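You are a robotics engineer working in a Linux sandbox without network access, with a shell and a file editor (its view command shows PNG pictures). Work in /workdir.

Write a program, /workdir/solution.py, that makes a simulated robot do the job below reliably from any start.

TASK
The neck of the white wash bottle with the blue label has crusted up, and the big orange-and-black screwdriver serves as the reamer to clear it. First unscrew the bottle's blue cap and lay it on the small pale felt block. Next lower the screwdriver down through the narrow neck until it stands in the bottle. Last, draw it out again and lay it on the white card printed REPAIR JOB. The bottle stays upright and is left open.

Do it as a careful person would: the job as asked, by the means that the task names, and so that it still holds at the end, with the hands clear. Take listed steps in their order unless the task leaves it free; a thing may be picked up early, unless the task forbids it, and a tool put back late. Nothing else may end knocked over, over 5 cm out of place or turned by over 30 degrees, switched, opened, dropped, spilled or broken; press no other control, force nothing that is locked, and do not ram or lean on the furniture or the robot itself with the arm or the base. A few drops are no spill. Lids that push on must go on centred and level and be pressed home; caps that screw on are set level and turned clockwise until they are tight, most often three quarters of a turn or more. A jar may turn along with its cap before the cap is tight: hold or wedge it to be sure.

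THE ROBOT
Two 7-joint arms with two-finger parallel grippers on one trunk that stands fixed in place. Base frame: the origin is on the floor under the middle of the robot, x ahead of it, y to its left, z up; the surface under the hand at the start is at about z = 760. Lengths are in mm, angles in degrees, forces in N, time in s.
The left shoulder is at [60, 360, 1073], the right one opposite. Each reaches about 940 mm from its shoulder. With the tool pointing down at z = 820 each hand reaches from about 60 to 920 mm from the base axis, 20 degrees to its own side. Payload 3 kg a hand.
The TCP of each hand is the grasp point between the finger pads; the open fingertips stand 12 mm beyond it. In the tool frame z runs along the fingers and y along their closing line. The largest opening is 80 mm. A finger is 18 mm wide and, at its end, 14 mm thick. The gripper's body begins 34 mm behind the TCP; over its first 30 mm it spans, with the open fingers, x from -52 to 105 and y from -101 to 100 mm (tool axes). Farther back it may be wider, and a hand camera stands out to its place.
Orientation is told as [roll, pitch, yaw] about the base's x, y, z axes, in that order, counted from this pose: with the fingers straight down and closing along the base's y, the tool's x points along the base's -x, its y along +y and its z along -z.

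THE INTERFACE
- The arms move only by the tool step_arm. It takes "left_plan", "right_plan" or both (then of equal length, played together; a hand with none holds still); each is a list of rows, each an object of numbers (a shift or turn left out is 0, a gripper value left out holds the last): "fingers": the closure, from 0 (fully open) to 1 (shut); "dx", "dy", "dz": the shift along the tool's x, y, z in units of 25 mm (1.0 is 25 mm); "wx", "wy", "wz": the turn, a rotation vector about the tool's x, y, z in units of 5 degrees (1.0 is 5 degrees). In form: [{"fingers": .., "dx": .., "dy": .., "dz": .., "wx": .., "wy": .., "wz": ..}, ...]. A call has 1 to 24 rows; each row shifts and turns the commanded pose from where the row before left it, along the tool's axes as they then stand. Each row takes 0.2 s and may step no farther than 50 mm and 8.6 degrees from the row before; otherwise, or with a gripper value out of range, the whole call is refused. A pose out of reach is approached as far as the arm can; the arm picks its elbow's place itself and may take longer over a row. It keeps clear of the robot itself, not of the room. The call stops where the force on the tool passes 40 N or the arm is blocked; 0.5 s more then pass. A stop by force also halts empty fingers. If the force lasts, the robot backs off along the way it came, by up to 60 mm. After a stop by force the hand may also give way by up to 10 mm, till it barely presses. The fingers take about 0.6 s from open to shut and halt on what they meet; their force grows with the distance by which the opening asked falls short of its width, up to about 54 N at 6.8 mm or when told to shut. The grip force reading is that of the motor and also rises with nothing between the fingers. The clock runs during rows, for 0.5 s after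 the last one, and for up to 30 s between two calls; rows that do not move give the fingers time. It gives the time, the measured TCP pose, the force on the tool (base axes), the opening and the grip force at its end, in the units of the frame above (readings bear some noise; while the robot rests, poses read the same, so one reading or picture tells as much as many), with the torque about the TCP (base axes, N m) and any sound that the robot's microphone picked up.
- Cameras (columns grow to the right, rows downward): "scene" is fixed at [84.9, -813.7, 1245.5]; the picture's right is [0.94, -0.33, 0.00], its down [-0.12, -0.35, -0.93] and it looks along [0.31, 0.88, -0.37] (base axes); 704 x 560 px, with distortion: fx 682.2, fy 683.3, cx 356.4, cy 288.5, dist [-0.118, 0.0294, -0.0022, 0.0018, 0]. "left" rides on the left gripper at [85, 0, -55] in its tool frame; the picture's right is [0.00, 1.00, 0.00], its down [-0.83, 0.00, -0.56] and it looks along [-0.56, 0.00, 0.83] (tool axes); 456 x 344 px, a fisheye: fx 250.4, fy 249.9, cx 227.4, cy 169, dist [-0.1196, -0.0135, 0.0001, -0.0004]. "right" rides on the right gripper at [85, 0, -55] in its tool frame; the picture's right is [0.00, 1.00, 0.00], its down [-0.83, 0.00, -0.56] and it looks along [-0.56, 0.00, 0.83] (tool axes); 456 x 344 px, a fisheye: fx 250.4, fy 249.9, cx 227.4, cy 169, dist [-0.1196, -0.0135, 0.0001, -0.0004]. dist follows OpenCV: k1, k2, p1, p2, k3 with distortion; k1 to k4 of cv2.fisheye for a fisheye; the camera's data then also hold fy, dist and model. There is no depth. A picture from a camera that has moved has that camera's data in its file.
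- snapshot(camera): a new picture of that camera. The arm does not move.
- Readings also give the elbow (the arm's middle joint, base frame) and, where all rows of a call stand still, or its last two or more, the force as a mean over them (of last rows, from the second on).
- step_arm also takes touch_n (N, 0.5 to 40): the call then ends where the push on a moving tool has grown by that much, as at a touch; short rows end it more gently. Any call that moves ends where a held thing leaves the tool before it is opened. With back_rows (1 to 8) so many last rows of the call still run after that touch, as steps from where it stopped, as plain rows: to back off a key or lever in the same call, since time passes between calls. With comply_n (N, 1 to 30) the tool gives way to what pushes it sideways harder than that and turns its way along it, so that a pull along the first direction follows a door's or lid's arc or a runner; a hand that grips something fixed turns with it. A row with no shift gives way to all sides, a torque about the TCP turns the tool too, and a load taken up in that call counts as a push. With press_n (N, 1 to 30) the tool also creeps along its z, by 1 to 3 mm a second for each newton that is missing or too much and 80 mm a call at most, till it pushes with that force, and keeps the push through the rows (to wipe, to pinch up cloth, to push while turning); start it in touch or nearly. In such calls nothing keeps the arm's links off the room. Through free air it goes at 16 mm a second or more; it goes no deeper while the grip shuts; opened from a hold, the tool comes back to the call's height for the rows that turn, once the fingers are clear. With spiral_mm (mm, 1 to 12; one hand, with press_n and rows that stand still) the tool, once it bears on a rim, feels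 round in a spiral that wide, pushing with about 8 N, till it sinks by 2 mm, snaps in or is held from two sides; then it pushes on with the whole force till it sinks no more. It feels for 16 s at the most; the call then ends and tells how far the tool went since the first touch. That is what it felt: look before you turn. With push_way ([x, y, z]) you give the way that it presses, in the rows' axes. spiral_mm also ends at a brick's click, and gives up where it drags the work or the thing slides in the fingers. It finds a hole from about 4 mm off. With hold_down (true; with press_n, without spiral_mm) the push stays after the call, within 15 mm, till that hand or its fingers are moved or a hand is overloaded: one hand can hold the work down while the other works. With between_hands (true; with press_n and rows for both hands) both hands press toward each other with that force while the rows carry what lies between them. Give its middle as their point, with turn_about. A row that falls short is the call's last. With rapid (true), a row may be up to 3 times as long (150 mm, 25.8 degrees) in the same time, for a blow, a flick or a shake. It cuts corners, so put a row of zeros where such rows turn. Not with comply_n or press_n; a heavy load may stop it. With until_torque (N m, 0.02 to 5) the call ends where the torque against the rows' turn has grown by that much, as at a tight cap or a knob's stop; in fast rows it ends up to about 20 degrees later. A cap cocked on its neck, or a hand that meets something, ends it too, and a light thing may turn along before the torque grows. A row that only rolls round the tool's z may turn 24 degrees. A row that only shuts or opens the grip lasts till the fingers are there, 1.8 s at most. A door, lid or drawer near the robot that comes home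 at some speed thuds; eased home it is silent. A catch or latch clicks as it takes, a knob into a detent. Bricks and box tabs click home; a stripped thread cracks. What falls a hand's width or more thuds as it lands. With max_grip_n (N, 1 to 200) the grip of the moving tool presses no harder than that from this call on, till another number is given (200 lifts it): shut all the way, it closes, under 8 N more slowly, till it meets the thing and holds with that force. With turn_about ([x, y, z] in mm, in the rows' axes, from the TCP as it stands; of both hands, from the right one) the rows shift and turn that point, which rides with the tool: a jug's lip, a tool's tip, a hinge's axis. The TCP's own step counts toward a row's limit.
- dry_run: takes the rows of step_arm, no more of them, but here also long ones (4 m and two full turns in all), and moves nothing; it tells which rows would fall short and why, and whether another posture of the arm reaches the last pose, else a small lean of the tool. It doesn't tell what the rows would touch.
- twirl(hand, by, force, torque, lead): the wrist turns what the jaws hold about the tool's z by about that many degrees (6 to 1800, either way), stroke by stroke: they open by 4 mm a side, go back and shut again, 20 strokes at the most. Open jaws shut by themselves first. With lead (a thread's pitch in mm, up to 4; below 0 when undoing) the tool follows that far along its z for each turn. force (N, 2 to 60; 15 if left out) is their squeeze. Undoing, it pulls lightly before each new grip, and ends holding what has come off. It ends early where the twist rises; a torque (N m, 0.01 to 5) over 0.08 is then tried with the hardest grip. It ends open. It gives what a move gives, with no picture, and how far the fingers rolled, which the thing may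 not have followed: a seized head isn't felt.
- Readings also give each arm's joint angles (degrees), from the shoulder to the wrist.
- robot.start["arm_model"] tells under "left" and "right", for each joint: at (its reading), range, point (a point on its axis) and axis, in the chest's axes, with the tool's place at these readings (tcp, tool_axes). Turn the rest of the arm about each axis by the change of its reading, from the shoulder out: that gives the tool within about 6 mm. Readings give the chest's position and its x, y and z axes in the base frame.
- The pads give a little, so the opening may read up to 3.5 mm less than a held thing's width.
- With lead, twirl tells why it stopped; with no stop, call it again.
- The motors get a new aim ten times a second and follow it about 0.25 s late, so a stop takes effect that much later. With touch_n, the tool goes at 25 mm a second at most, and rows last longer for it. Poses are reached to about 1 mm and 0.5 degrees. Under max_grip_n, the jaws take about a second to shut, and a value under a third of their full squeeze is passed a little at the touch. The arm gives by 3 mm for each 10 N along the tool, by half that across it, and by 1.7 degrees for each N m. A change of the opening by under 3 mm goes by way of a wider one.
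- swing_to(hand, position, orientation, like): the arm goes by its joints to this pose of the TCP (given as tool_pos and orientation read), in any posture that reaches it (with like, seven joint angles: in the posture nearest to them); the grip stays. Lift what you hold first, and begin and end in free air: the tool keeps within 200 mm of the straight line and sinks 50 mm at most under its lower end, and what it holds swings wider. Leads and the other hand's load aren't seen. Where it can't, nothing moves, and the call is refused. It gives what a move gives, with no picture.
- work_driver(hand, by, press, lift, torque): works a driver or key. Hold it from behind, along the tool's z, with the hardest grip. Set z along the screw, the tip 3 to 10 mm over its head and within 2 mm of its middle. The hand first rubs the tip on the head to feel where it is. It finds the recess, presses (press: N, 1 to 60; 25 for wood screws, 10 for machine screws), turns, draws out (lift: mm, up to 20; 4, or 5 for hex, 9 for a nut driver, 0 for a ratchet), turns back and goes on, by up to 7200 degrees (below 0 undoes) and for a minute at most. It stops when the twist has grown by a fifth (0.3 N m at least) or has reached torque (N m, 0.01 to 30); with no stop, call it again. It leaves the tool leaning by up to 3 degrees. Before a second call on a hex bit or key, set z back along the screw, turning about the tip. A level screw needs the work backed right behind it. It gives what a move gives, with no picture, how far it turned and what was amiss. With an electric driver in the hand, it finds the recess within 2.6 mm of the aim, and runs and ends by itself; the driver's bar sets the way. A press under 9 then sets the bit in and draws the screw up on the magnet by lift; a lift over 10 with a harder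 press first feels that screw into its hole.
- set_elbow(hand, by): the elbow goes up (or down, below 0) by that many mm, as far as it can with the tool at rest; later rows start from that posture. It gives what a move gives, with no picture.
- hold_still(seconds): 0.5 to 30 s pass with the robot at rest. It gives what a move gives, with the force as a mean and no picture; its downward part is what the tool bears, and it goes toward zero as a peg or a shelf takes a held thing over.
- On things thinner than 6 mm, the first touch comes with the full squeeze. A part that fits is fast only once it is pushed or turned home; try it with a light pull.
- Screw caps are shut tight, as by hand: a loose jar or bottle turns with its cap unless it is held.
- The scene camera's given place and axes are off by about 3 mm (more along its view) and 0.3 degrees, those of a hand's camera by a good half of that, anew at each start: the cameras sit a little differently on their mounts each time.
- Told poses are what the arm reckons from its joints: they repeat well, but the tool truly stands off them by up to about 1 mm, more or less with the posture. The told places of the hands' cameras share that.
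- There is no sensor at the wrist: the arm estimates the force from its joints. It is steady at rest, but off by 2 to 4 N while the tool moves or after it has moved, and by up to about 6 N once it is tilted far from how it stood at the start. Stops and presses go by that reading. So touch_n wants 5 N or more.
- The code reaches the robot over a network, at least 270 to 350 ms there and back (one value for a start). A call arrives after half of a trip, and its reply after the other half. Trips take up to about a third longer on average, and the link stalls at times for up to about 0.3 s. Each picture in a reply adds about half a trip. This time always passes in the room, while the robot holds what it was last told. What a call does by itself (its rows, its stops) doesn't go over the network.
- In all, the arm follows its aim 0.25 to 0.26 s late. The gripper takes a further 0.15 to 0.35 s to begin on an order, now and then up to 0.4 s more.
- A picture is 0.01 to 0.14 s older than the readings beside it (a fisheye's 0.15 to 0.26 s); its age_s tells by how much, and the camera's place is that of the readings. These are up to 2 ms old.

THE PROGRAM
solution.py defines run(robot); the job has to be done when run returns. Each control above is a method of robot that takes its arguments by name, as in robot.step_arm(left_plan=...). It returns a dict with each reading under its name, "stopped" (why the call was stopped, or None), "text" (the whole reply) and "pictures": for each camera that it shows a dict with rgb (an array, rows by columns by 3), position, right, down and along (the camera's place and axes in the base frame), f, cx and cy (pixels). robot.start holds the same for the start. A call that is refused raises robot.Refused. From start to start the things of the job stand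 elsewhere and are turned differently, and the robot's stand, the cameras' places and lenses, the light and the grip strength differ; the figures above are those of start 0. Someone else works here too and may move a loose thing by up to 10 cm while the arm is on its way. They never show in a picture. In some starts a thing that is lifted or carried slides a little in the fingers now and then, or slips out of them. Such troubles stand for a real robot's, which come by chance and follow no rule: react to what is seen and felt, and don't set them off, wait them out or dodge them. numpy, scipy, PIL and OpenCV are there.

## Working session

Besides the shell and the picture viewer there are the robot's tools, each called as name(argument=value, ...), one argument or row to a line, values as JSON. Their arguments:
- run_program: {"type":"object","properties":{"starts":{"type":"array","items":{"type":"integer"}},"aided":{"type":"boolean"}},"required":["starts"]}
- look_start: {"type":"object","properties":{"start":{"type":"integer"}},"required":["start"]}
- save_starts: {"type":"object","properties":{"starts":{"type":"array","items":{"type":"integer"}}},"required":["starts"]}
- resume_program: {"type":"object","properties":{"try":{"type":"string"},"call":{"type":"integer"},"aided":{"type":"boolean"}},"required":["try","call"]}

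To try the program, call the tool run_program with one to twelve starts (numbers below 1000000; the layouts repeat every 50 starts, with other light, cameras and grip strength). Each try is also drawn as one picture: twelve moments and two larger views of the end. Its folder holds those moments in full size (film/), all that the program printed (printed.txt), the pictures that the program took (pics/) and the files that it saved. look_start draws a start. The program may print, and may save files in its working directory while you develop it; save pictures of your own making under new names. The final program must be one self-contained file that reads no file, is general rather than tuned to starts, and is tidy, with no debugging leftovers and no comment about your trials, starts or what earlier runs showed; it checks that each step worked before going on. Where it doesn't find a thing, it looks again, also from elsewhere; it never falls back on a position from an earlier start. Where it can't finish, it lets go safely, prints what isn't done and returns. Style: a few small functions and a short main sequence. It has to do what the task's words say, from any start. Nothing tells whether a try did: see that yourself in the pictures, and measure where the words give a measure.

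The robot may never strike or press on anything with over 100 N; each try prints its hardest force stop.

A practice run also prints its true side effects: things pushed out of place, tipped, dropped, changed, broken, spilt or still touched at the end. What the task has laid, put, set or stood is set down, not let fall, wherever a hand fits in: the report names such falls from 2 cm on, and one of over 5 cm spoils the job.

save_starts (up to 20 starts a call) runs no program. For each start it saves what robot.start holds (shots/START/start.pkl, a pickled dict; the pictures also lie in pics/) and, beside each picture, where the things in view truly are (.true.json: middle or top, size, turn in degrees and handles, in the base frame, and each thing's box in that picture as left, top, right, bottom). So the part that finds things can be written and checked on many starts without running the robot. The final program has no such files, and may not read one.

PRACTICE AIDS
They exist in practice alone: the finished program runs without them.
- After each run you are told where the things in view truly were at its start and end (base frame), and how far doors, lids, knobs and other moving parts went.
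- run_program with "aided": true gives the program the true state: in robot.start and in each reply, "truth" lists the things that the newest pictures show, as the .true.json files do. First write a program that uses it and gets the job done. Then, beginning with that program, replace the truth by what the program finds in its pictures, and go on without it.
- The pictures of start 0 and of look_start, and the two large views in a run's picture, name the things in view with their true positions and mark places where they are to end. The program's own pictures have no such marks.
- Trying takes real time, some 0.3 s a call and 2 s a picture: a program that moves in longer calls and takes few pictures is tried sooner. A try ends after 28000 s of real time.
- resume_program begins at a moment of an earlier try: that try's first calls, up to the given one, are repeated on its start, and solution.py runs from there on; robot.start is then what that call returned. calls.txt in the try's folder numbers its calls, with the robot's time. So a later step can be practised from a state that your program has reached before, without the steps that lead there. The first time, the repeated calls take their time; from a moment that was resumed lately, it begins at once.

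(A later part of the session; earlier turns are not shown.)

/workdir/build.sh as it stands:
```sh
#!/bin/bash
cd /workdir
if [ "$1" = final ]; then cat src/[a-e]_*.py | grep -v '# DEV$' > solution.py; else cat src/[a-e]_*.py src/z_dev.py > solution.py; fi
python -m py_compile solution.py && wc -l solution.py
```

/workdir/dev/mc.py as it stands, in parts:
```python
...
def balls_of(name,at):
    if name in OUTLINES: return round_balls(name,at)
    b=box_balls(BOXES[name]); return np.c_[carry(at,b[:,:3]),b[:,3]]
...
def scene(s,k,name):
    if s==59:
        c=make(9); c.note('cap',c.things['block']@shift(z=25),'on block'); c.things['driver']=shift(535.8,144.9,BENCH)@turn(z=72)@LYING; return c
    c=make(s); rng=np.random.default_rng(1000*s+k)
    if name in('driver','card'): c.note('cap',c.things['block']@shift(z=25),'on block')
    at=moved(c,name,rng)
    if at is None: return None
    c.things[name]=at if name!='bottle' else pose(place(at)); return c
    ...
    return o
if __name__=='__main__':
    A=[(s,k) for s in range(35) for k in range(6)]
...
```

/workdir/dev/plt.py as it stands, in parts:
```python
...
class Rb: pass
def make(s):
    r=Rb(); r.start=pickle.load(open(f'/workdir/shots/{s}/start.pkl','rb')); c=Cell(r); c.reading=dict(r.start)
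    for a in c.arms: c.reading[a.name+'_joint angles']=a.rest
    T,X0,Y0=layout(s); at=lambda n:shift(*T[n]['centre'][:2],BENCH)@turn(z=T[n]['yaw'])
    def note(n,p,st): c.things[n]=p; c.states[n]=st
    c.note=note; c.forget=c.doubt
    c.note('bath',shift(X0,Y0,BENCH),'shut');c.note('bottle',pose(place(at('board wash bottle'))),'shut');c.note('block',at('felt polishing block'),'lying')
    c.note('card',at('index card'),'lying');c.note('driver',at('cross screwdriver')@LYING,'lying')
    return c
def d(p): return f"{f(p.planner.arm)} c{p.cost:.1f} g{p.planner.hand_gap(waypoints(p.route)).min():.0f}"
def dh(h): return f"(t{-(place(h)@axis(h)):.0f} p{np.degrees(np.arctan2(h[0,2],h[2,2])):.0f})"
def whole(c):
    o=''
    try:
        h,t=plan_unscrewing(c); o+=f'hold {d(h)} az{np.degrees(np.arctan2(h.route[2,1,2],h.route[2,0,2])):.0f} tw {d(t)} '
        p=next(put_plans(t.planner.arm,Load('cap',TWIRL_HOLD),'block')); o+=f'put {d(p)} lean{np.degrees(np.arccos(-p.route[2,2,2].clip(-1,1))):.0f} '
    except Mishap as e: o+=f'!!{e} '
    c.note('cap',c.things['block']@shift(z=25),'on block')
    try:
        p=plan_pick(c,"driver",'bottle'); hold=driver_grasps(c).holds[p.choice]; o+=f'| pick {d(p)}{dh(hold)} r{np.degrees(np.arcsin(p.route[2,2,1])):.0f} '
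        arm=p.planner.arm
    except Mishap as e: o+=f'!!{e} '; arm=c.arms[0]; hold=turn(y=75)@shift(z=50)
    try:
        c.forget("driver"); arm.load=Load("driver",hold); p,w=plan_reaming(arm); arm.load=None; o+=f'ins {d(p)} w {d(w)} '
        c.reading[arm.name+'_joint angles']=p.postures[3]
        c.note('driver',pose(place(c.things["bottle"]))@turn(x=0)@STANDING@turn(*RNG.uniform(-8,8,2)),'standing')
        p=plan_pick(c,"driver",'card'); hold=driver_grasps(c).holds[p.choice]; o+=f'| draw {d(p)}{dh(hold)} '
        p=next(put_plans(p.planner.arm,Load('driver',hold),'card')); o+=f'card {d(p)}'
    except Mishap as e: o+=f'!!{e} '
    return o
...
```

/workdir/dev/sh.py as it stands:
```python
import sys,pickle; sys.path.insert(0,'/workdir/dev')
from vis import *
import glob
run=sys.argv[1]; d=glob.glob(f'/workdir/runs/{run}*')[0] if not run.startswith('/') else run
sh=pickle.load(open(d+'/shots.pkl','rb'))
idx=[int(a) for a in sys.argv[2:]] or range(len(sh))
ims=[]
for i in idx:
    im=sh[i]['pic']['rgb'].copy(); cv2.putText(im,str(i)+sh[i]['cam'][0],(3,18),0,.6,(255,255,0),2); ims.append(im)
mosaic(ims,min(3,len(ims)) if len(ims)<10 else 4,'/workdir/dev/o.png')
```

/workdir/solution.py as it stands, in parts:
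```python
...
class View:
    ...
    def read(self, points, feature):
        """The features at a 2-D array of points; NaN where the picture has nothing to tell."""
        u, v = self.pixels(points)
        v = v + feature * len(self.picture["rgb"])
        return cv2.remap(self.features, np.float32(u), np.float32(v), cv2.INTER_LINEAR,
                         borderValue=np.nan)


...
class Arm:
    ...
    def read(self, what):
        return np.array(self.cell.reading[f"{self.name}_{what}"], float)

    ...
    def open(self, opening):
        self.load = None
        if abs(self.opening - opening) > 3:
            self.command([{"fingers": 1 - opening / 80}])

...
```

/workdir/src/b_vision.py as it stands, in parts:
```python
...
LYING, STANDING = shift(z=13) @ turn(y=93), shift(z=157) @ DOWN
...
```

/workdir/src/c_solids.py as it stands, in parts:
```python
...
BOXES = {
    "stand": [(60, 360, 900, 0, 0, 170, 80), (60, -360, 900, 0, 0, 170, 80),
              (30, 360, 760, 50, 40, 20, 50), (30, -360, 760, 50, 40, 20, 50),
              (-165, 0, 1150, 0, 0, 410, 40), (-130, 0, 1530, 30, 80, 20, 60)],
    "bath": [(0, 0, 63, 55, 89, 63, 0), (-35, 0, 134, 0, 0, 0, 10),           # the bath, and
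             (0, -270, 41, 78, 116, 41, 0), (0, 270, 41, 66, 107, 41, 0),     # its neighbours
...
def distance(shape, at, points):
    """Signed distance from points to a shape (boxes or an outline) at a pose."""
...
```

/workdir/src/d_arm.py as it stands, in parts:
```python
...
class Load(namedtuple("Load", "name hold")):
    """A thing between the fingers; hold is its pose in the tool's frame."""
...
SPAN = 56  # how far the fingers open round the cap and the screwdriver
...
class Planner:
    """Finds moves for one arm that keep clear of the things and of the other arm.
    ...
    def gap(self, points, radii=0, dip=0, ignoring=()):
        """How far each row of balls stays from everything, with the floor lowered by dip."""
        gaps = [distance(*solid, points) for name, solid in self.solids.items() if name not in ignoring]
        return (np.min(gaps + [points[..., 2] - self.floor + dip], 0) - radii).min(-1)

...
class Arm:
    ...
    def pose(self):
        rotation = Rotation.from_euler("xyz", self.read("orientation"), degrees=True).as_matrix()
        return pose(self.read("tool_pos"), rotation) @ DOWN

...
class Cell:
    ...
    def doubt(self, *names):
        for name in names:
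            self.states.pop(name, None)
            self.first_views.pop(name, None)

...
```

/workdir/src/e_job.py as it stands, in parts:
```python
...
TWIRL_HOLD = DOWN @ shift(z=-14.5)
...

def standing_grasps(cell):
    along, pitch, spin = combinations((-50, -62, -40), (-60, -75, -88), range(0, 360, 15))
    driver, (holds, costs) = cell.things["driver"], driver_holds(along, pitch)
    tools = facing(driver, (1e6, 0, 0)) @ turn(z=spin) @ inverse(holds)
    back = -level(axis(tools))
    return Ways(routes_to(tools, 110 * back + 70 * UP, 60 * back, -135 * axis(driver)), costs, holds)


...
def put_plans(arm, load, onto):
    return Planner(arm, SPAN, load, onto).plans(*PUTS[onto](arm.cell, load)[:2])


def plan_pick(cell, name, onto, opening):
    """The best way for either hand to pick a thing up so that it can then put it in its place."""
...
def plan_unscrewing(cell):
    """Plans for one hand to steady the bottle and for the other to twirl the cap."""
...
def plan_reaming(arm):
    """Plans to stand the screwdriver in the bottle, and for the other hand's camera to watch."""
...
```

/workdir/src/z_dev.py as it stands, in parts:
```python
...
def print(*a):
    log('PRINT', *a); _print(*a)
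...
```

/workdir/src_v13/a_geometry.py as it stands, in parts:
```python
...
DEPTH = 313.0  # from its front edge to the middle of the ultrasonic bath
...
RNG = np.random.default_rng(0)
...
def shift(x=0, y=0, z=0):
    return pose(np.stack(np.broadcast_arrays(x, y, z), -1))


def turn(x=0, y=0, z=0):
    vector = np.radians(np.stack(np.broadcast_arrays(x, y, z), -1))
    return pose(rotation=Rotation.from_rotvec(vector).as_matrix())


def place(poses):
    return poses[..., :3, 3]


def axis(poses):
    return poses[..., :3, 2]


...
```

View /workdir/runs/027_start126/film.png

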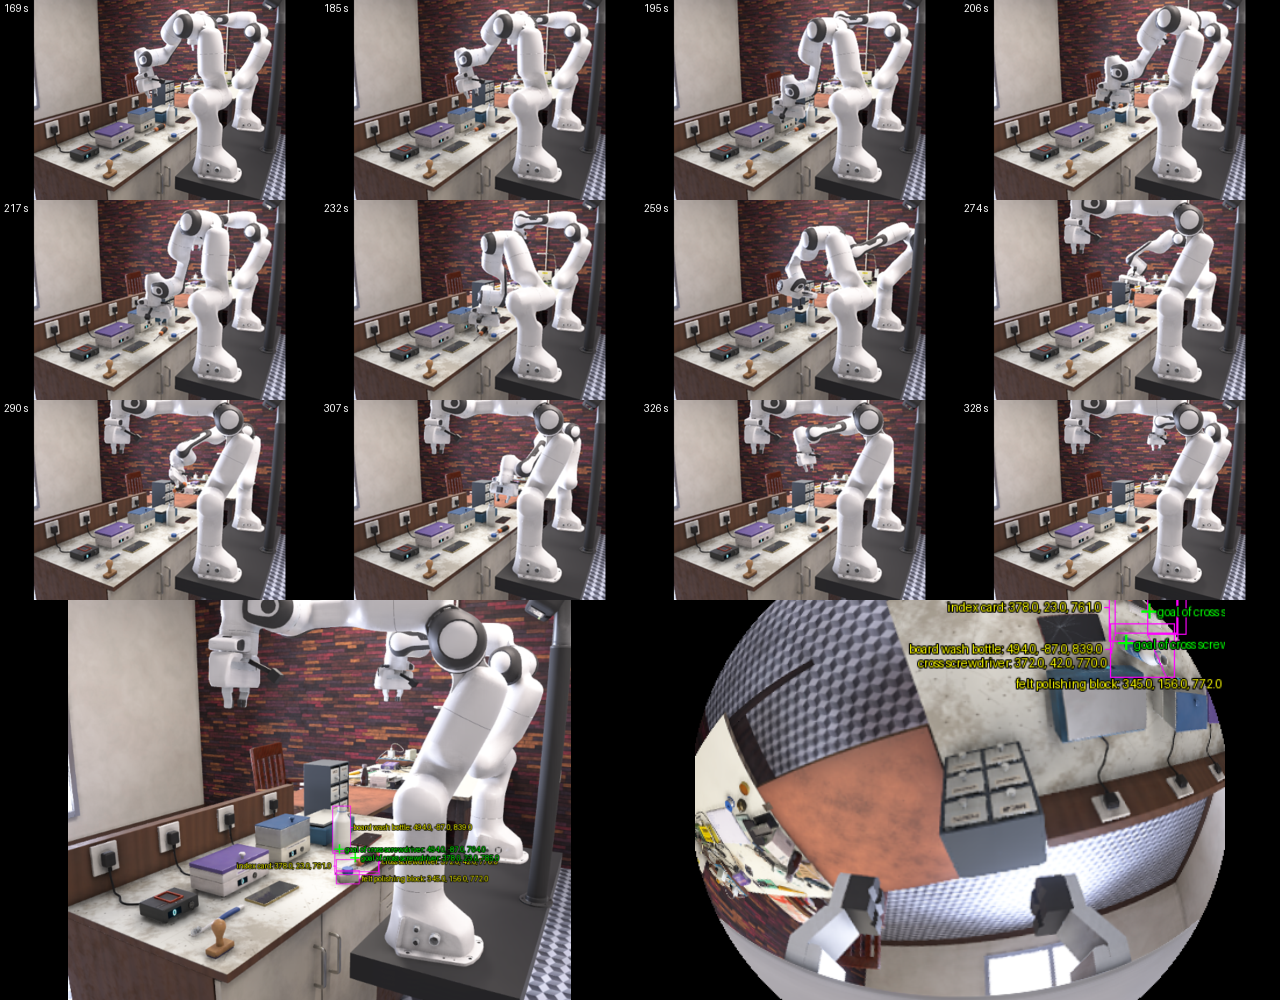

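```bash
cd /workdir; grep -B3 -A8 WRONG runs/027_start126/log.txt | cut -c1-330; python dev/sh.py 027 7 8 10 14 15 16
```

```text
 27.9 slide R [370 -8 878] miss 0.86 0.37 [29 5 20 150 14 15 -42] F [1 -0 -1] 
 27.9 look 14 R t 303.50
 28.3 recognise driver 0.85 lying [371.5 42.3 773.0 | -82 -64 -77] 1
 28.3    WRONG driver [372.0 42.0 773.0 | -62 77 58] lying {'name': 'cross screwdriver', 'centre': [372.0, 42.0, 770.0], 'size': [204.0, 34.0, 31.0], 'yaw': 77.0, 'tilt': 173, 'foot_top_z': [743.0, 797.0], 'handles': [[359.0, -13.0, 777.0]]}
 28.7 recognise card 1.18 lying [378.5 24.0 760.0 | 0 0 76] 1
 28.7    err [0.5, 1.0, 0.0]
 29.5 enter L cost 7.25 [390.6 39.6 1013.4 | -0 -162 -0] gap 134.19 links 73.20 [11 -4 28 129 14 69 32]
 29.5 slide R [370 -6 968] miss 0.91 0.41 [28 -8 20 148 17 30 -42] F [0 -1 -2] 
 29.5 swing R [476 -472 1278] [-13 -25 -1 115 -0 85 0] off 1.60 
 29.6 swing L [391 40 1013] [10 -4 30 129 14 69 32] off 1.92 
 29.6 look 15 L t 311.90
 31.2 recognise driver 1.05 lying [371.9 39.8 773.0 | -82 -64 -78] 1
```

View /workdir/dev/o.png

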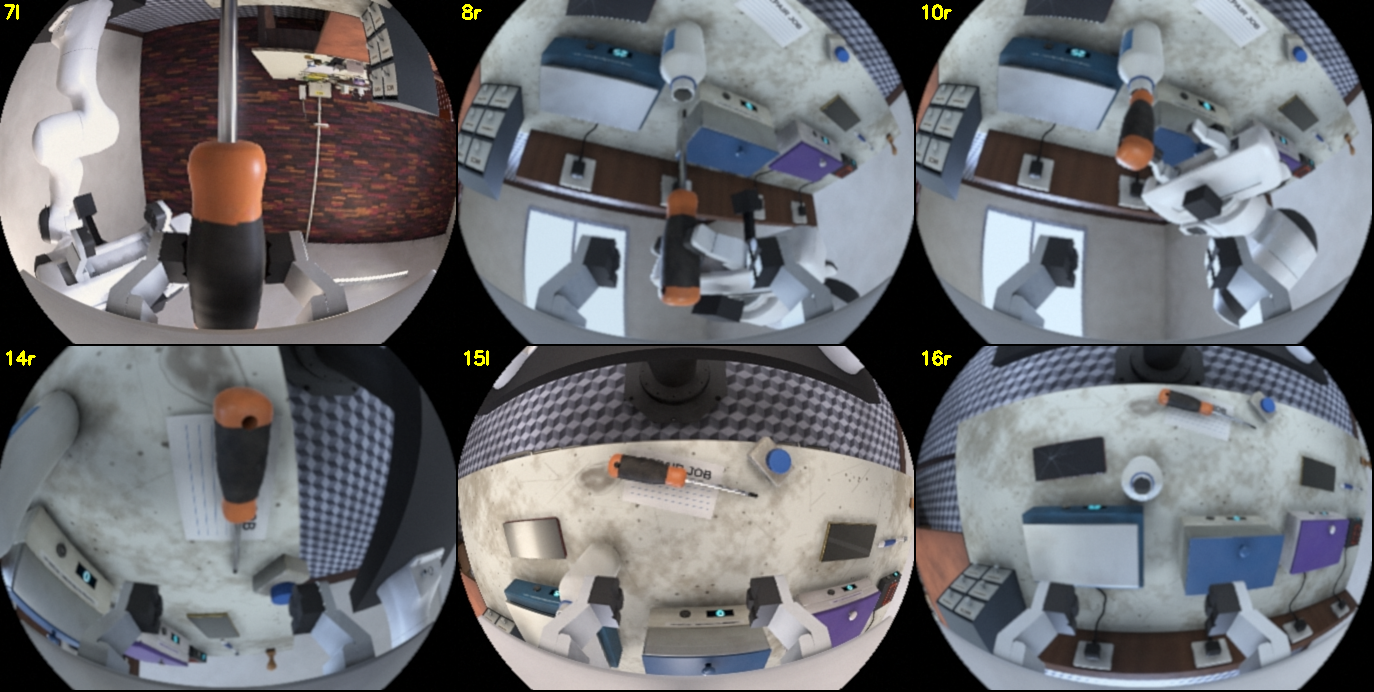

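```bash
cd /workdir/dev; cat > whole.py <<'EOF'
from mc import *
def whole(c):
    o=''
    try:
        h,t=plan_unscrewing(c); o+=f'hold {d(h)} tw {d(t)} '
        p=next(put_plans(t.planner.arm,Load('cap',TWIRL_HOLD),'block'),None); o+=f'put {d(p)} ' if p else '?cap relay '
    except Mishap as e: o+=f'!!{e} '
    c.note('cap',c.things['block']@shift(z=25),'on block')
    def pick(onto):
        try: return plan_pick(c,'driver',onto,SPAN)
        except Blocked: return plan_pick(c,'driver',onto,80)
    try:
        p,load,op=pick('bottle'); o+=f'| pick{op} {d(p)}{dh(load.hold)} '; arm=p.planner.arm
        if not load.by_handle: o+='?shaft '; load=Load('driver',turn(y=75)@shift(z=50))
    except Mishap as e: o+=f'!!{e} '; arm=c.arms[0]; load=Load('driver',turn(y=75)@shift(z=50))
    try:
        c.doubt("driver"); arm.load=load; p,w=plan_reaming(arm); arm.load=None; o+=f'ins {d(p)} w {d(w)} '
        c.reading[arm.name+'_joint angles']=p.postures[3]
        c.note('driver',pose(place(c.things["bottle"]))@STANDING@turn(*RNG.uniform(-8,8,2)),'standing')
        p,load,op=pick('card'); o+=f'| draw {d(p)}{dh(load.hold)} '
        p=next(put_plans(p.planner.arm,load,'card')); o+=f'card {d(p)}'
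    except Mishap as e: o+=f'!!{e} '
    return o
def one(s):
    t0=time.time(); o=whole(make(s)); return f'{s} {o} {time.time()-t0:.0f}s'
if __name__=='__main__':
    with Pool(2) as p:
        for o in p.imap(one,range(35)): print(o,flush=True)
EOF
time python whole.py
python - <<'EOF'
from mc import *
for s in range(35):
    c=make(s); b=place(c.things['bath'])
    N=('bottle','block','card','driver')
    gaps=[]
    for n in N:
        B=balls_of(n,c.things[n]); gaps.append(Planner(c.arms[0],SPAN).gap(B[None,:,:3],B[:,3],100,(n,'arm',0))[0])
    print(s,b[:2].round(),*[(place(c.things[n])-b)[:2].round().astype(int) for n in N],'yaw',*[int(np.degrees(np.arctan2(v[1],v[0]))) for v in (c.things['card'][:3,0],axis(c.things['driver']))],np.round(gaps).astype(int))
EOF
```

```text
0 hold L c4.7 g9 tw R c3.3 g13 put R c1.6 g18 | pick56 L c5.0 g9(t-50 p91) ins L c2.4 g14 w R c6.5 g59 | draw L c4.7 g12(t-50 p-75) card L c6.3 g13 10s
1 hold R c4.7 g9 tw L c1.2 g13 put L c1.9 g25 | pick56 L c8.8 g7(t-81 p61) ins L c1.8 g53 w R c6.5 g92 | draw R c3.8 g12(t-50 p-75) card R c1.7 g14 10s
2 hold L c7.8 g9 tw R c6.8 g13 put R c2.1 g24 | pick56 L c9.5 g7(t-82 p41) ins L c1.7 g80 w R c6.3 g94 | draw R c3.9 g12(t-50 p-75) card R c2.8 g15 10s
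3 hold L c6.9 g9 tw R c2.5 g13 put R c2.2 g38 | pick56 L c6.1 g7(t-51 p61) ins L c1.7 g55 w R c6.6 g87 | draw L c4.3 g12(t-50 p-75) card L c1.9 g15 12s
4 hold L c4.3 g9 tw R c1.3 g13 put R c1.5 g15 | pick56 L c9.5 g7(t-20 p91) ins L c2.1 g13 w R c6.3 g47 | draw R c4.6 g12(t-50 p-88) card R c3.7 g14 9s
5 hold L c5.0 g8 tw R c1.3 g13 put R c1.8 g38 | pick56 L c4.8 g10(t-60 p81) ins L c1.9 g41 w R c6.2 g65 | draw R c3.9 g12(t-50 p-75) card R c4.4 g15 10s
6 hold R c5.0 g9 tw L c1.7 g13 put L c1.2 g38 | pick56 L c5.4 g7(t-51 p71) ins L c2.0 g48 w R c7.2 g48 | draw R c4.2 g12(t-50 p-75) card R c1.7 g15 8s
7 hold R c4.5 g9 tw L c1.3 g13 put L c1.4 g21 | pick56 L c7.7 g10(t-71 p81) ins L c2.0 g47 w R c6.2 g73 | draw R c4.5 g12(t-50 p-88) card R c3.6 g14 10s
8 hold L c4.8 g9 tw R c3.3 g13 put R c2.3 g38 | pick56 R c3.3 g12(t-51 p71) ins R c1.9 g40 w L c6.7 g83 | draw R c4.4 g12(t-50 p-75) card R c4.3 g12 8s
9 hold R c4.9 g9 tw L c1.3 g13 put L c3.5 g30 | pick56 L c5.6 g7(t-51 p71) ins L c1.8 g48 w R c6.8 g83 | draw R c4.1 g12(t-50 p-75) card R c1.9 g15 10s
10 hold L c4.8 g9 tw R c3.3 g13 put R c2.0 g38 | pick56 L c3.6 g10(t-50 p81) ins L c2.1 g26 w R c6.3 g69 | draw L c5.3 g12(t-50 p-88) card L c3.3 g10 10s
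11 hold L c4.8 g9 tw R c3.2 g13 put R c2.1 g38 | pick56 L c5.6 g7(t-50 p81) ins L c2.0 g22 w R c6.4 g67 | draw L c4.4 g12(t-50 p-75) card L c4.7 g15 11s
12 hold R c5.2 g9 tw L c1.3 g13 put L c3.1 g23 | pick56 L c5.4 g7(t-51 p71) ins L c1.9 g48 w R c7.0 g83 | draw L c4.5 g12(t-50 p-75) card L c3.0 g10 9s
13 hold L c4.8 g9 tw R c3.2 g13 put R c1.8 g26 | pick56 R c4.8 g12(t-31 p71) ins R c1.9 g18 w L c6.6 g75 | draw L c4.7 g12(t-50 p-88) card L c3.4 g16 9s
14 hold R c4.5 g9 tw L c1.3 g13 put L c1.9 g38 | pick56 L c5.3 g7(t-51 p71) ins L c1.9 g48 w R c7.1 g88 | draw R c4.5 g12(t-50 p-88) card R c3.7 g14 9s
15 hold R c4.6 g9 tw L c1.2 g13 put L c3.6 g38 | pick56 L c5.5 g7(t-50 p81) ins L c2.0 g36 w R c7.2 g83 | draw R c5.2 g12(t-50 p-88) card R c3.3 g13 8s
16 hold L c5.9 g7 tw R c1.4 g13 put R c2.3 g19 | pick56 L c13.1 g13(t54 p81) ?shaft ins L c1.9 g27 w R c6.8 g81 | draw L c4.3 g12(t-50 p-75) card L c3.1 g15 13s
17 hold R c5.4 g9 tw L c2.7 g13 put L c2.2 g10 | pick56 L c6.1 g7(t-50 p91) ins L c2.2 g14 w R c6.3 g75 | draw L c4.5 g12(t-50 p-75) card L c3.0 g15 9s
18 hold L c10.7 g9 tw R c2.9 g13 put R c2.8 g18 | pick56 R c9.0 g7(t-40 p91) ins R c2.4 g17 w L c6.3 g74 | draw L c3.4 g12(t-50 p-75) card L c2.7 g15 9s
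19 hold L c4.9 g9 tw R c3.2 g13 put R c1.7 g38 | pick56 R c5.4 g10(t-51 p81) ins R c2.0 g25 w L c6.4 g82 | draw L c3.7 g12(t-50 p-75) card L c2.4 g15 9s
20 hold R c10.4 g9 tw L c1.5 g13 put L c1.9 g18 | pick56 R c4.7 g10(t-50 p81) ins R c2.0 g23 w L c6.4 g79 | draw L c3.7 g12(t-50 p-75) card L c3.9 g11 10s
21 hold R c5.1 g9 tw L c1.9 g13 put L c1.4 g38 | pick56 L c6.3 g7(t-60 p81) ins L c2.0 g20 w R c6.1 g60 | draw R c4.5 g12(t-50 p-88) card R c4.4 g16 8s
22 hold R c5.5 g9 tw L c1.9 g13 put L c1.4 g38 | pick56 L c5.3 g7(t-51 p71) ins L c2.0 g18 w R c6.9 g83 | draw L c5.2 g12(t-50 p-88) card L c4.2 g11 9s
23 hold R c4.9 g9 tw L c1.2 g13 put L c3.7 g38 | pick56 R c3.9 g12(t-50 p81) ins R c2.0 g36 w L c6.4 g79 | draw L c3.8 g12(t-50 p-75) card L c5.8 g15 9s
24 hold L c4.8 g9 tw R c3.2 g13 put R c2.3 g25 | pick56 L c2.8 g12(t-51 p71) ins L c2.0 g18 w R c6.3 g68 | draw R c4.4 g12(t-50 p-88) card R c5.8 g13 9s
25 hold L c4.7 g9 tw R c1.4 g13 put R c1.8 g30 | pick56 L c4.3 g9(t-51 p71) ins L c1.9 g48 w R c6.5 g83 | draw R c3.9 g12(t-50 p-75) card R c2.1 g15 9s
26 hold L c4.8 g9 tw R c3.1 g13 put R c1.6 g38 | pick56 L c14.0 g10(t56 p101) ?shaft ins L c2.1 g25 w R c7.2 g48 | draw R c4.4 g12(t-50 p-88) card R c1.6 g16 10s
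27 hold R c6.3 g9 tw L c1.4 g13 put L c1.4 g38 | pick56 R c3.3 g12(t-50 p81) ins R c1.9 g23 w L c6.6 g79 | draw L c4.8 g12(t-50 p-88) card L c4.5 g12 8s
28 hold L c11.1 g5 tw R c3.9 g13 put R c6.0 g18 | pick56 R c12.4 g6(t-85 p41) ins R c1.7 g80 w L c6.1 g95 | draw L c3.7 g12(t-50 p-75) card L c5.0 g13 15s
29 hold R c4.8 g9 tw L c1.3 g13 put L c1.7 g38 | pick56 L c5.5 g7(t-50 p81) ins L c2.0 g36 w R c6.4 g79 | draw L c4.5 g12(t-50 p-75) card L c2.2 g15 9s
30 hold L c5.4 g8 tw R c1.3 g13 put R c2.0 g28 | pick56 L c7.4 g8(t-30 p91) ins L c2.1 g13 w R c6.5 g70 | draw R c4.6 g12(t-50 p-88) card R c3.7 g13 9s
31 hold L c5.1 g8 tw R c1.4 g13 put R c1.8 g30 | pick56 R c12.6 g7(t-20 p91) ins R c2.3 g17 w L c5.9 g47 | draw R c4.6 g12(t-50 p-75) card R c4.7 g14 8s
32 hold L c4.2 g9 tw R c1.4 g13 put R c6.5 g41 | pick56 R c10.2 g8(t-30 p91) ins R c2.4 g17 w L c6.2 g72 | draw L c3.5 g12(t-50 p-75) card L c2.8 g12 8s
33 hold R c4.3 g9 tw L c1.3 g13 put L c1.7 g38 | pick56 L c5.5 g7(t-50 p81) ins L c2.0 g36 w R c6.3 g79 | draw L c4.5 g12(t-50 p-75) card L c4.5 g15 9s
34 hold R c4.5 g9 tw L c1.3 g13 put L c3.4 g38 | pick56 L c2.8 g12(t-50 p81) ins L c2.0 g36 w R c6.4 g79 | draw R c4.5 g12(t-50 p-88) card R c4.0 g14 9s
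0 [530.  20.] [-149 -139] [-156   91] [-245 -190] [-225   -2] yaw 89 171 [43 55  0 55]
1 [630.  20.] [-236   40] [-258  146] [-192 -122] [-160   80] yaw -106 89 [31 43 28 20]
2 [580. 120.] [-253   22] [-251  208] [-249 -123] [-160   80] yaw -82 89 [47 21 40 20]
3 [580.  70.] [-232   86] [-273  268] [-267 -111] [-160   80] yaw 96 89 [39 46 54 20]
4 [630.  70.] [-232    6] [-254  -86] [-245 -190] [-160   80] yaw 89 89 [26 34  0 20]
5 [580. 120.] [-238  -38] [-283  140] [-245 -190] [-146   63] yaw 89 -95 [50 78  0 31]
6 [880. 170.] [-147 -145] [-265   65] [-276 -411] [-160   80] yaw -84 89 [40 56 34 20]
7 [630.  70.] [-243  -69] [-229   55] [-245 -190] [-160   80] yaw 89 89 [54 20  0 20]
8 [630. 120.] [-164 -140] [-285  245] [-245 -190] [-176   90] yaw 89 -21 [52 64  0 26]
9 [630.  70.] [-232  133] [-254  314] [-169 -130] [-160   80] yaw -176 89 [39 26 25 20]
10 [580.  20.] [-195 -151] [-280  305] [-260 -389] [-188   23] yaw 89 114 [41 53 14 54]
11 [580.  70.] [-191  -74] [-275  265] [-245 -190] [-160   80] yaw 89 89 [25 49  0 20]
12 [630.  70.] [-198  -96] [-246  190] [-260 -248] [-160   80] yaw 92 89 [48 21 13 20]
13 [580.  20.] [-144 -107] [-254  241] [-245 -190] [-223  140] yaw 89 -163 [51 23  0 20]
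14 [630.  70.] [-265  -68] [-263   94] [-245 -190] [-160   80] yaw 89 89 [72 66  0 20]
15 [630. 120.] [-257  -57] [-260  140] [-191 -154] [-160   80] yaw 2 89 [60 60 30 20]
16 [530.  70.] [-221   26] [-241  263] [-235 -172] [-160   80] yaw 0 89 [15 17 12 15]
17 [580.  20.] [-234  -78] [-241    5] [-277 -220] [-160   80] yaw -99 89 [32 31 32 20]
18 [580.  70.] [-258   95] [-262  206] [-259  -83] [-149   20] yaw -76 -78 [46 37 79 46]
19 [580.  70.] [-168  -48] [-263  117] [-280 -204] [-211   36] yaw -88 1 [52 36 33 36]
20 [530. 120.] [-154  -97] [-255  -64] [-245 -190] [-170   19] yaw 89 8 [42 21  0 14]
21 [630.  70.] [-209  -78] [-227   69] [-245 -190] [-160   80] yaw 89 89 [36 25  0 20]
22 [630.  20.] [-163 -109] [-251   38] [-245 -190] [-160   80] yaw 89 89 [56 40  0 20]
23 [630.  70.] [-215  -75] [-250  189] [-245 -190] [-237   11] yaw 89 8 [55 26  0 46]
24 [580.  20.] [-193  -81] [-253  343] [-245 -190] [-215  108] yaw 89 -150 [78 25  0 33]
25 [630.  70.] [-240   13] [-278  178] [-247 -116] [-137   61] yaw 33 -88 [72 56 37 33]
26 [630.  70.] [-137 -158] [-285   86] [-252  -47] [-137   67] yaw 77 84 [ 29 100  31  34]
27 [580.  20.] [-145 -141] [-171  121] [-245 -190] [-217   12] yaw 89 166 [38 49  0 56]
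28 [530.  70.] [-235  -53] [-286  325] [-245 -190] [-208   53] yaw 89 19 [44 59  0 44]
29 [580.  70.] [-262 -119] [-257   24] [-270 -342] [-160   80] yaw 87 89 [78 59 22 20]
30 [580.  70.] [-242   -6] [-258  255] [-165 -127] [-160   80] yaw 169 89 [36 30 27 20]
31 [530.  70.] [-265   24] [-290  -89] [-245 -190] [-156   -7] yaw 89 102 [56 56  0 65]
32 [580. 120.] [-282   16] [-274  311] [-260 -250] [-164   13] yaw 87 -111 [78 52 14 61]
33 [630. 120.] [-283 -166] [-275   16] [-271 -280] [-160   80] yaw -80 89 [64 78 15 20]
34 [630.  70.] [-265  -75] [-249  346] [-245 -190] [-193   34] yaw 89 -173 [66 20  0 29]
real	2m50.129s
user	5m23.141s
sys	0m2.988s
```

```bash
cd /workdir/dev; cat > synth.py <<'EOF'
from whole import *
import top,vis
BASE=[make(s) for s in range(35)]
def synth(k):
    rng=np.random.default_rng(k); c=make(int(rng.integers(35))); b=place(c.things['bath'])
    for _ in range(3000):
        for n in ('bottle','block','card','driver'):
            o=BASE[rng.integers(35)]; at=o.things[n]; p=place(at)-place(o.things['bath'])+b
            j=np.r_[rng.uniform(-20,20,2),0] if n in('bottle','block') else np.zeros(3)
            c.things[n]=pose(p+j,at[:3,:3])
        ok=True
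        for n in ('bottle','block','driver'):
            B=balls_of(n,c.things[n])
            if Planner(c.arms[0],SPAN).gap(B[None,:,:3],B[:,3],100,(n,'arm',0))[0]<15: ok=False;break
            if (distance(BOXES['card'],c.things['card'],B[:,:3]*(1,1,0)+(0,0,760))-B[:,3]).min()<12: ok=False;break
            if (B[:,0]-B[:,3]).min()<b[0]-DEPTH-3: ok=False;break
        if ok: return c
def one(k):
    c=synth(k); t0=time.time(); o=whole(c); return f'{k} {o} {time.time()-t0:.0f}s'
if __name__=='__main__':
    with Pool(2) as p:
        for o in p.imap(one,range(int(sys.argv[1]),int(sys.argv[2]))): print(o,flush=True)
EOF
timeout 560 python synth.py 0 100 > synth.txt; wc -l synth.txt; grep -E '!!|\?' synth.txt
```

```text
100 synth.txt
1 hold L c6.9 g9 tw R c2.9 g13 put R c2.6 g27 | pick56 L c12.0 g17(t15 p91) ?shaft ins L c2.0 g44 w R c7.1 g72 | draw R c3.7 g12(t-50 p-75) card R c4.7 g13 14s
2 hold L c4.8 g9 tw R c3.2 g13 put R c1.5 g31 | pick56 R c14.8 g10(t56 p101) ?shaft ins R c1.9 g31 w L c6.6 g81 | draw L c3.8 g12(t-50 p-75) card L c6.0 g13 10s
10 hold L c4.8 g9 tw R c3.4 g13 put R c1.7 g23 | pick56 L c14.1 g10(t56 p101) ?shaft ins L c2.1 g35 w R c6.5 g41 | draw L c4.5 g12(t-50 p-75) card L c2.2 g15 10s
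46 hold L c4.9 g9 tw R c1.4 g13 put R c1.8 g36 | pick56 L c14.2 g10(t56 p101) ?shaft ins L c2.0 g44 w R c7.1 g86 | draw R c3.8 g12(t-50 p-75) card R c4.0 g15 10s
52 hold R c4.8 g9 tw L c1.2 g13 put L c1.2 g20 | pick56 R c13.6 g12(t35 p91) ?shaft ins R c2.0 g33 w L c6.4 g81 | draw L c3.7 g12(t-50 p-75) card L c5.8 g15 10s
53 hold L c4.8 g9 tw R c3.0 g13 put R c1.9 g38 | pick56 L c14.0 g10(t56 p101) ?shaft ins L c2.1 g29 w R c7.2 g53 | draw L c4.6 g12(t-50 p-75) card L c2.4 g12 10s
60 hold R c4.9 g9 tw L c1.5 g13 put L c1.2 g38 | pick56 L c11.6 g15(t35 p91) ?shaft ins L c2.0 g44 w R c7.3 g48 | draw L c4.5 g12(t-50 p-75) card L c1.8 g15 7s
82 hold R c4.6 g9 tw L c1.3 g13 put L c2.4 g38 | pick56 L c14.0 g10(t56 p101) ?shaft ins L c2.0 g44 w R c6.4 g81 | draw R c4.5 g12(t-50 p-88) card R c3.6 g14 10s
84 hold L c5.3 g8 tw R c1.3 g13 put R c1.8 g38 | pick56 L c12.0 g12(t35 p91) ?shaft ins L c1.9 g30 w R c6.5 g81 | draw R c3.8 g12(t-50 p-75) card R c3.1 g15 9s
88 hold L c4.9 g9 tw R c1.3 g13 put R c1.8 g24 | pick56 L c14.6 g9(t70 p91) ?shaft ins L c2.0 g40 w R c6.3 g81 | draw R c4.4 g12(t-50 p-88) card R c7.0 g16 9s
94 hold R c4.5 g9 tw L c1.3 g13 put L c1.5 g23 | pick56 L c14.0 g10(t56 p101) ?shaft ins L c1.9 g44 w R c6.5 g81 | draw L c4.4 g12(t-50 p-75) card L c3.0 g10 10s
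```

```bash
cd /workdir; ./build.sh final; awk 'length>100{print FNR": "length": "$0}' solution.py; python -m pyflakes solution.py 2>&1 | head; python - <<'EOF'
import ast,re
s=open('/workdir/solution.py').read(); t=ast.parse(s)
names=[n.name for n in ast.walk(t) if isinstance(n,(ast.FunctionDef,ast.ClassDef))]+[x.id for n in t.body if isinstance(n,ast.Assign) for tg in n.targets for x in ast.walk(tg) if isinstance(x,ast.Name)]
print('unused',[n for n in names if len(re.findall(r'\b'+n+r'\b',s))<2])
print('long',[(n.name,n.end_lineno-n.lineno+1) for n in ast.walk(t) if isinstance(n,ast.FunctionDef) and n.end_lineno-n.lineno>18])
print('nodoc',[n.name for n in ast.walk(t) if isinstance(n,(ast.FunctionDef,ast.ClassDef)) and not ast.get_docstring(n) and n.end_lineno-n.lineno>4])
EOF
./build.sh
```

```text
1220 solution.py
96: 101:     return np.vstack([edge(BLUE, 16 * far + top * UP, far), edge(BLUE, 16 * near + foot * UP, near)])
122: 104:                       marks(PRINT, title, title + (0, 10, 0)), marks(PRINT, title, title - (0, 10, 0))])
262: 101:     guesses = np.array([shift(xs[i + pad], ys[j + pad]) @ turn(z=look.yaws[scores[:, i, j].argmax()])
278: 111:             stayed = last is not None and length(place(found - last)) < 10 and length(axis(found - last)) < 0.4
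369: 104:         for point, direction, angles in zip(self.points, self.axes, (np.array(postures) - self.zero).T):
382: 101:             columns = np.concatenate([np.cross(axes, place(tools)[:, None] - points) / 300, axes], 2)
403: 101:                   ((300, 0, 60), (230, 0, 58), (160, 55, 42), (90, 80, 40), (0, 75, 55), (0, 0, 56))]
473: 104:         self.solids["arm"] = ([(*ball[:3], 0, 0, 0, ball[3] + 10) for ball in np.vstack(links)], pose())
478: 104:         gaps = [distance(*solid, points) for name, solid in self.solids.items() if name not in ignoring]
742: 102:         if not self.find(name, views, place(self.things[name]) - 130, place(self.things[name]) + 130):
751: 103:         """A picture of a spot from the hand that is better placed for it, an empty one if possible."""
830: 102:     """The screwdriver in the tool: the gripped point on its axis, and its angle from the tool's z."""
842: 101:     return Ways(routes_to(tools, 110 * back + 70 * UP, 60 * back, -135 * axis(driver)), costs, holds)
848: 104:         (*range(-80, -19, 10), 15, 35, 55, 70, 82), pitches, (1, -1), (0, 7, -7), asides, skews, depths)
853: 103:     path = np.hstack([carry(share * drawn + (1 - share) * driver, balls[:, :3]) for share in (0.5, 1)])
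888: 107:     x, y, yaw, roll = combinations(range(-280, -99, 20), range(-400, 401, 25), range(0, 360, 20), (0, 180))
896: 111:     room = np.minimum(planner.gap(points[:, thick], 20, 100), planner.gap(points[:, thick] + 80 * UP, 70, 100))
899: 108:     return Ways(routes_to(spots[best] @ inverse(load.hold), 190 * UP, 60 * UP, 100 * UP), costs[best], None)
935: 101:             if Planner(twirler, 40, beside=hold.postures[2]).hand_gap(twirls.routes[:, 2]).min() > 3:
936: 104:                 twirl = next(Planner(twirler, SPAN, beside=hold.postures[::2]).plans(*twirls[:2]), None)
938: 101:                     options.append((hold.cost + twirl.cost + (put.cost if put else 99), hold, twirl))
949: 101:             [neck, neck + 150 * UP], 250, (-55, 55, -45, 45, -65, 65), bearing, ("bottle", "driver"))
1125: 103:         cell.need("bottle", *(name for name in ("block", "driver", "card") if name not in cell.things))
python3.13: No module named pyflakes
unused ['run']
long [('sweep', 21), ('__init__', 22), ('follow', 23), ('swing', 20)]
nodoc ['neck_marks', 'Arm', 'standing_grasps', 'grasps', 'driver_puts', 'pick_up', 'set_aside', 'unscrew_cap', 'open_bottle', 'stand_driver', 'lay_driver', 'stand_down', 'run', '__init__', 'pixels', '__init__', '__init__', 'hand_gap', '__init__', 'command', 'swing', 'grip', 'find']
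1300 solution.py
```

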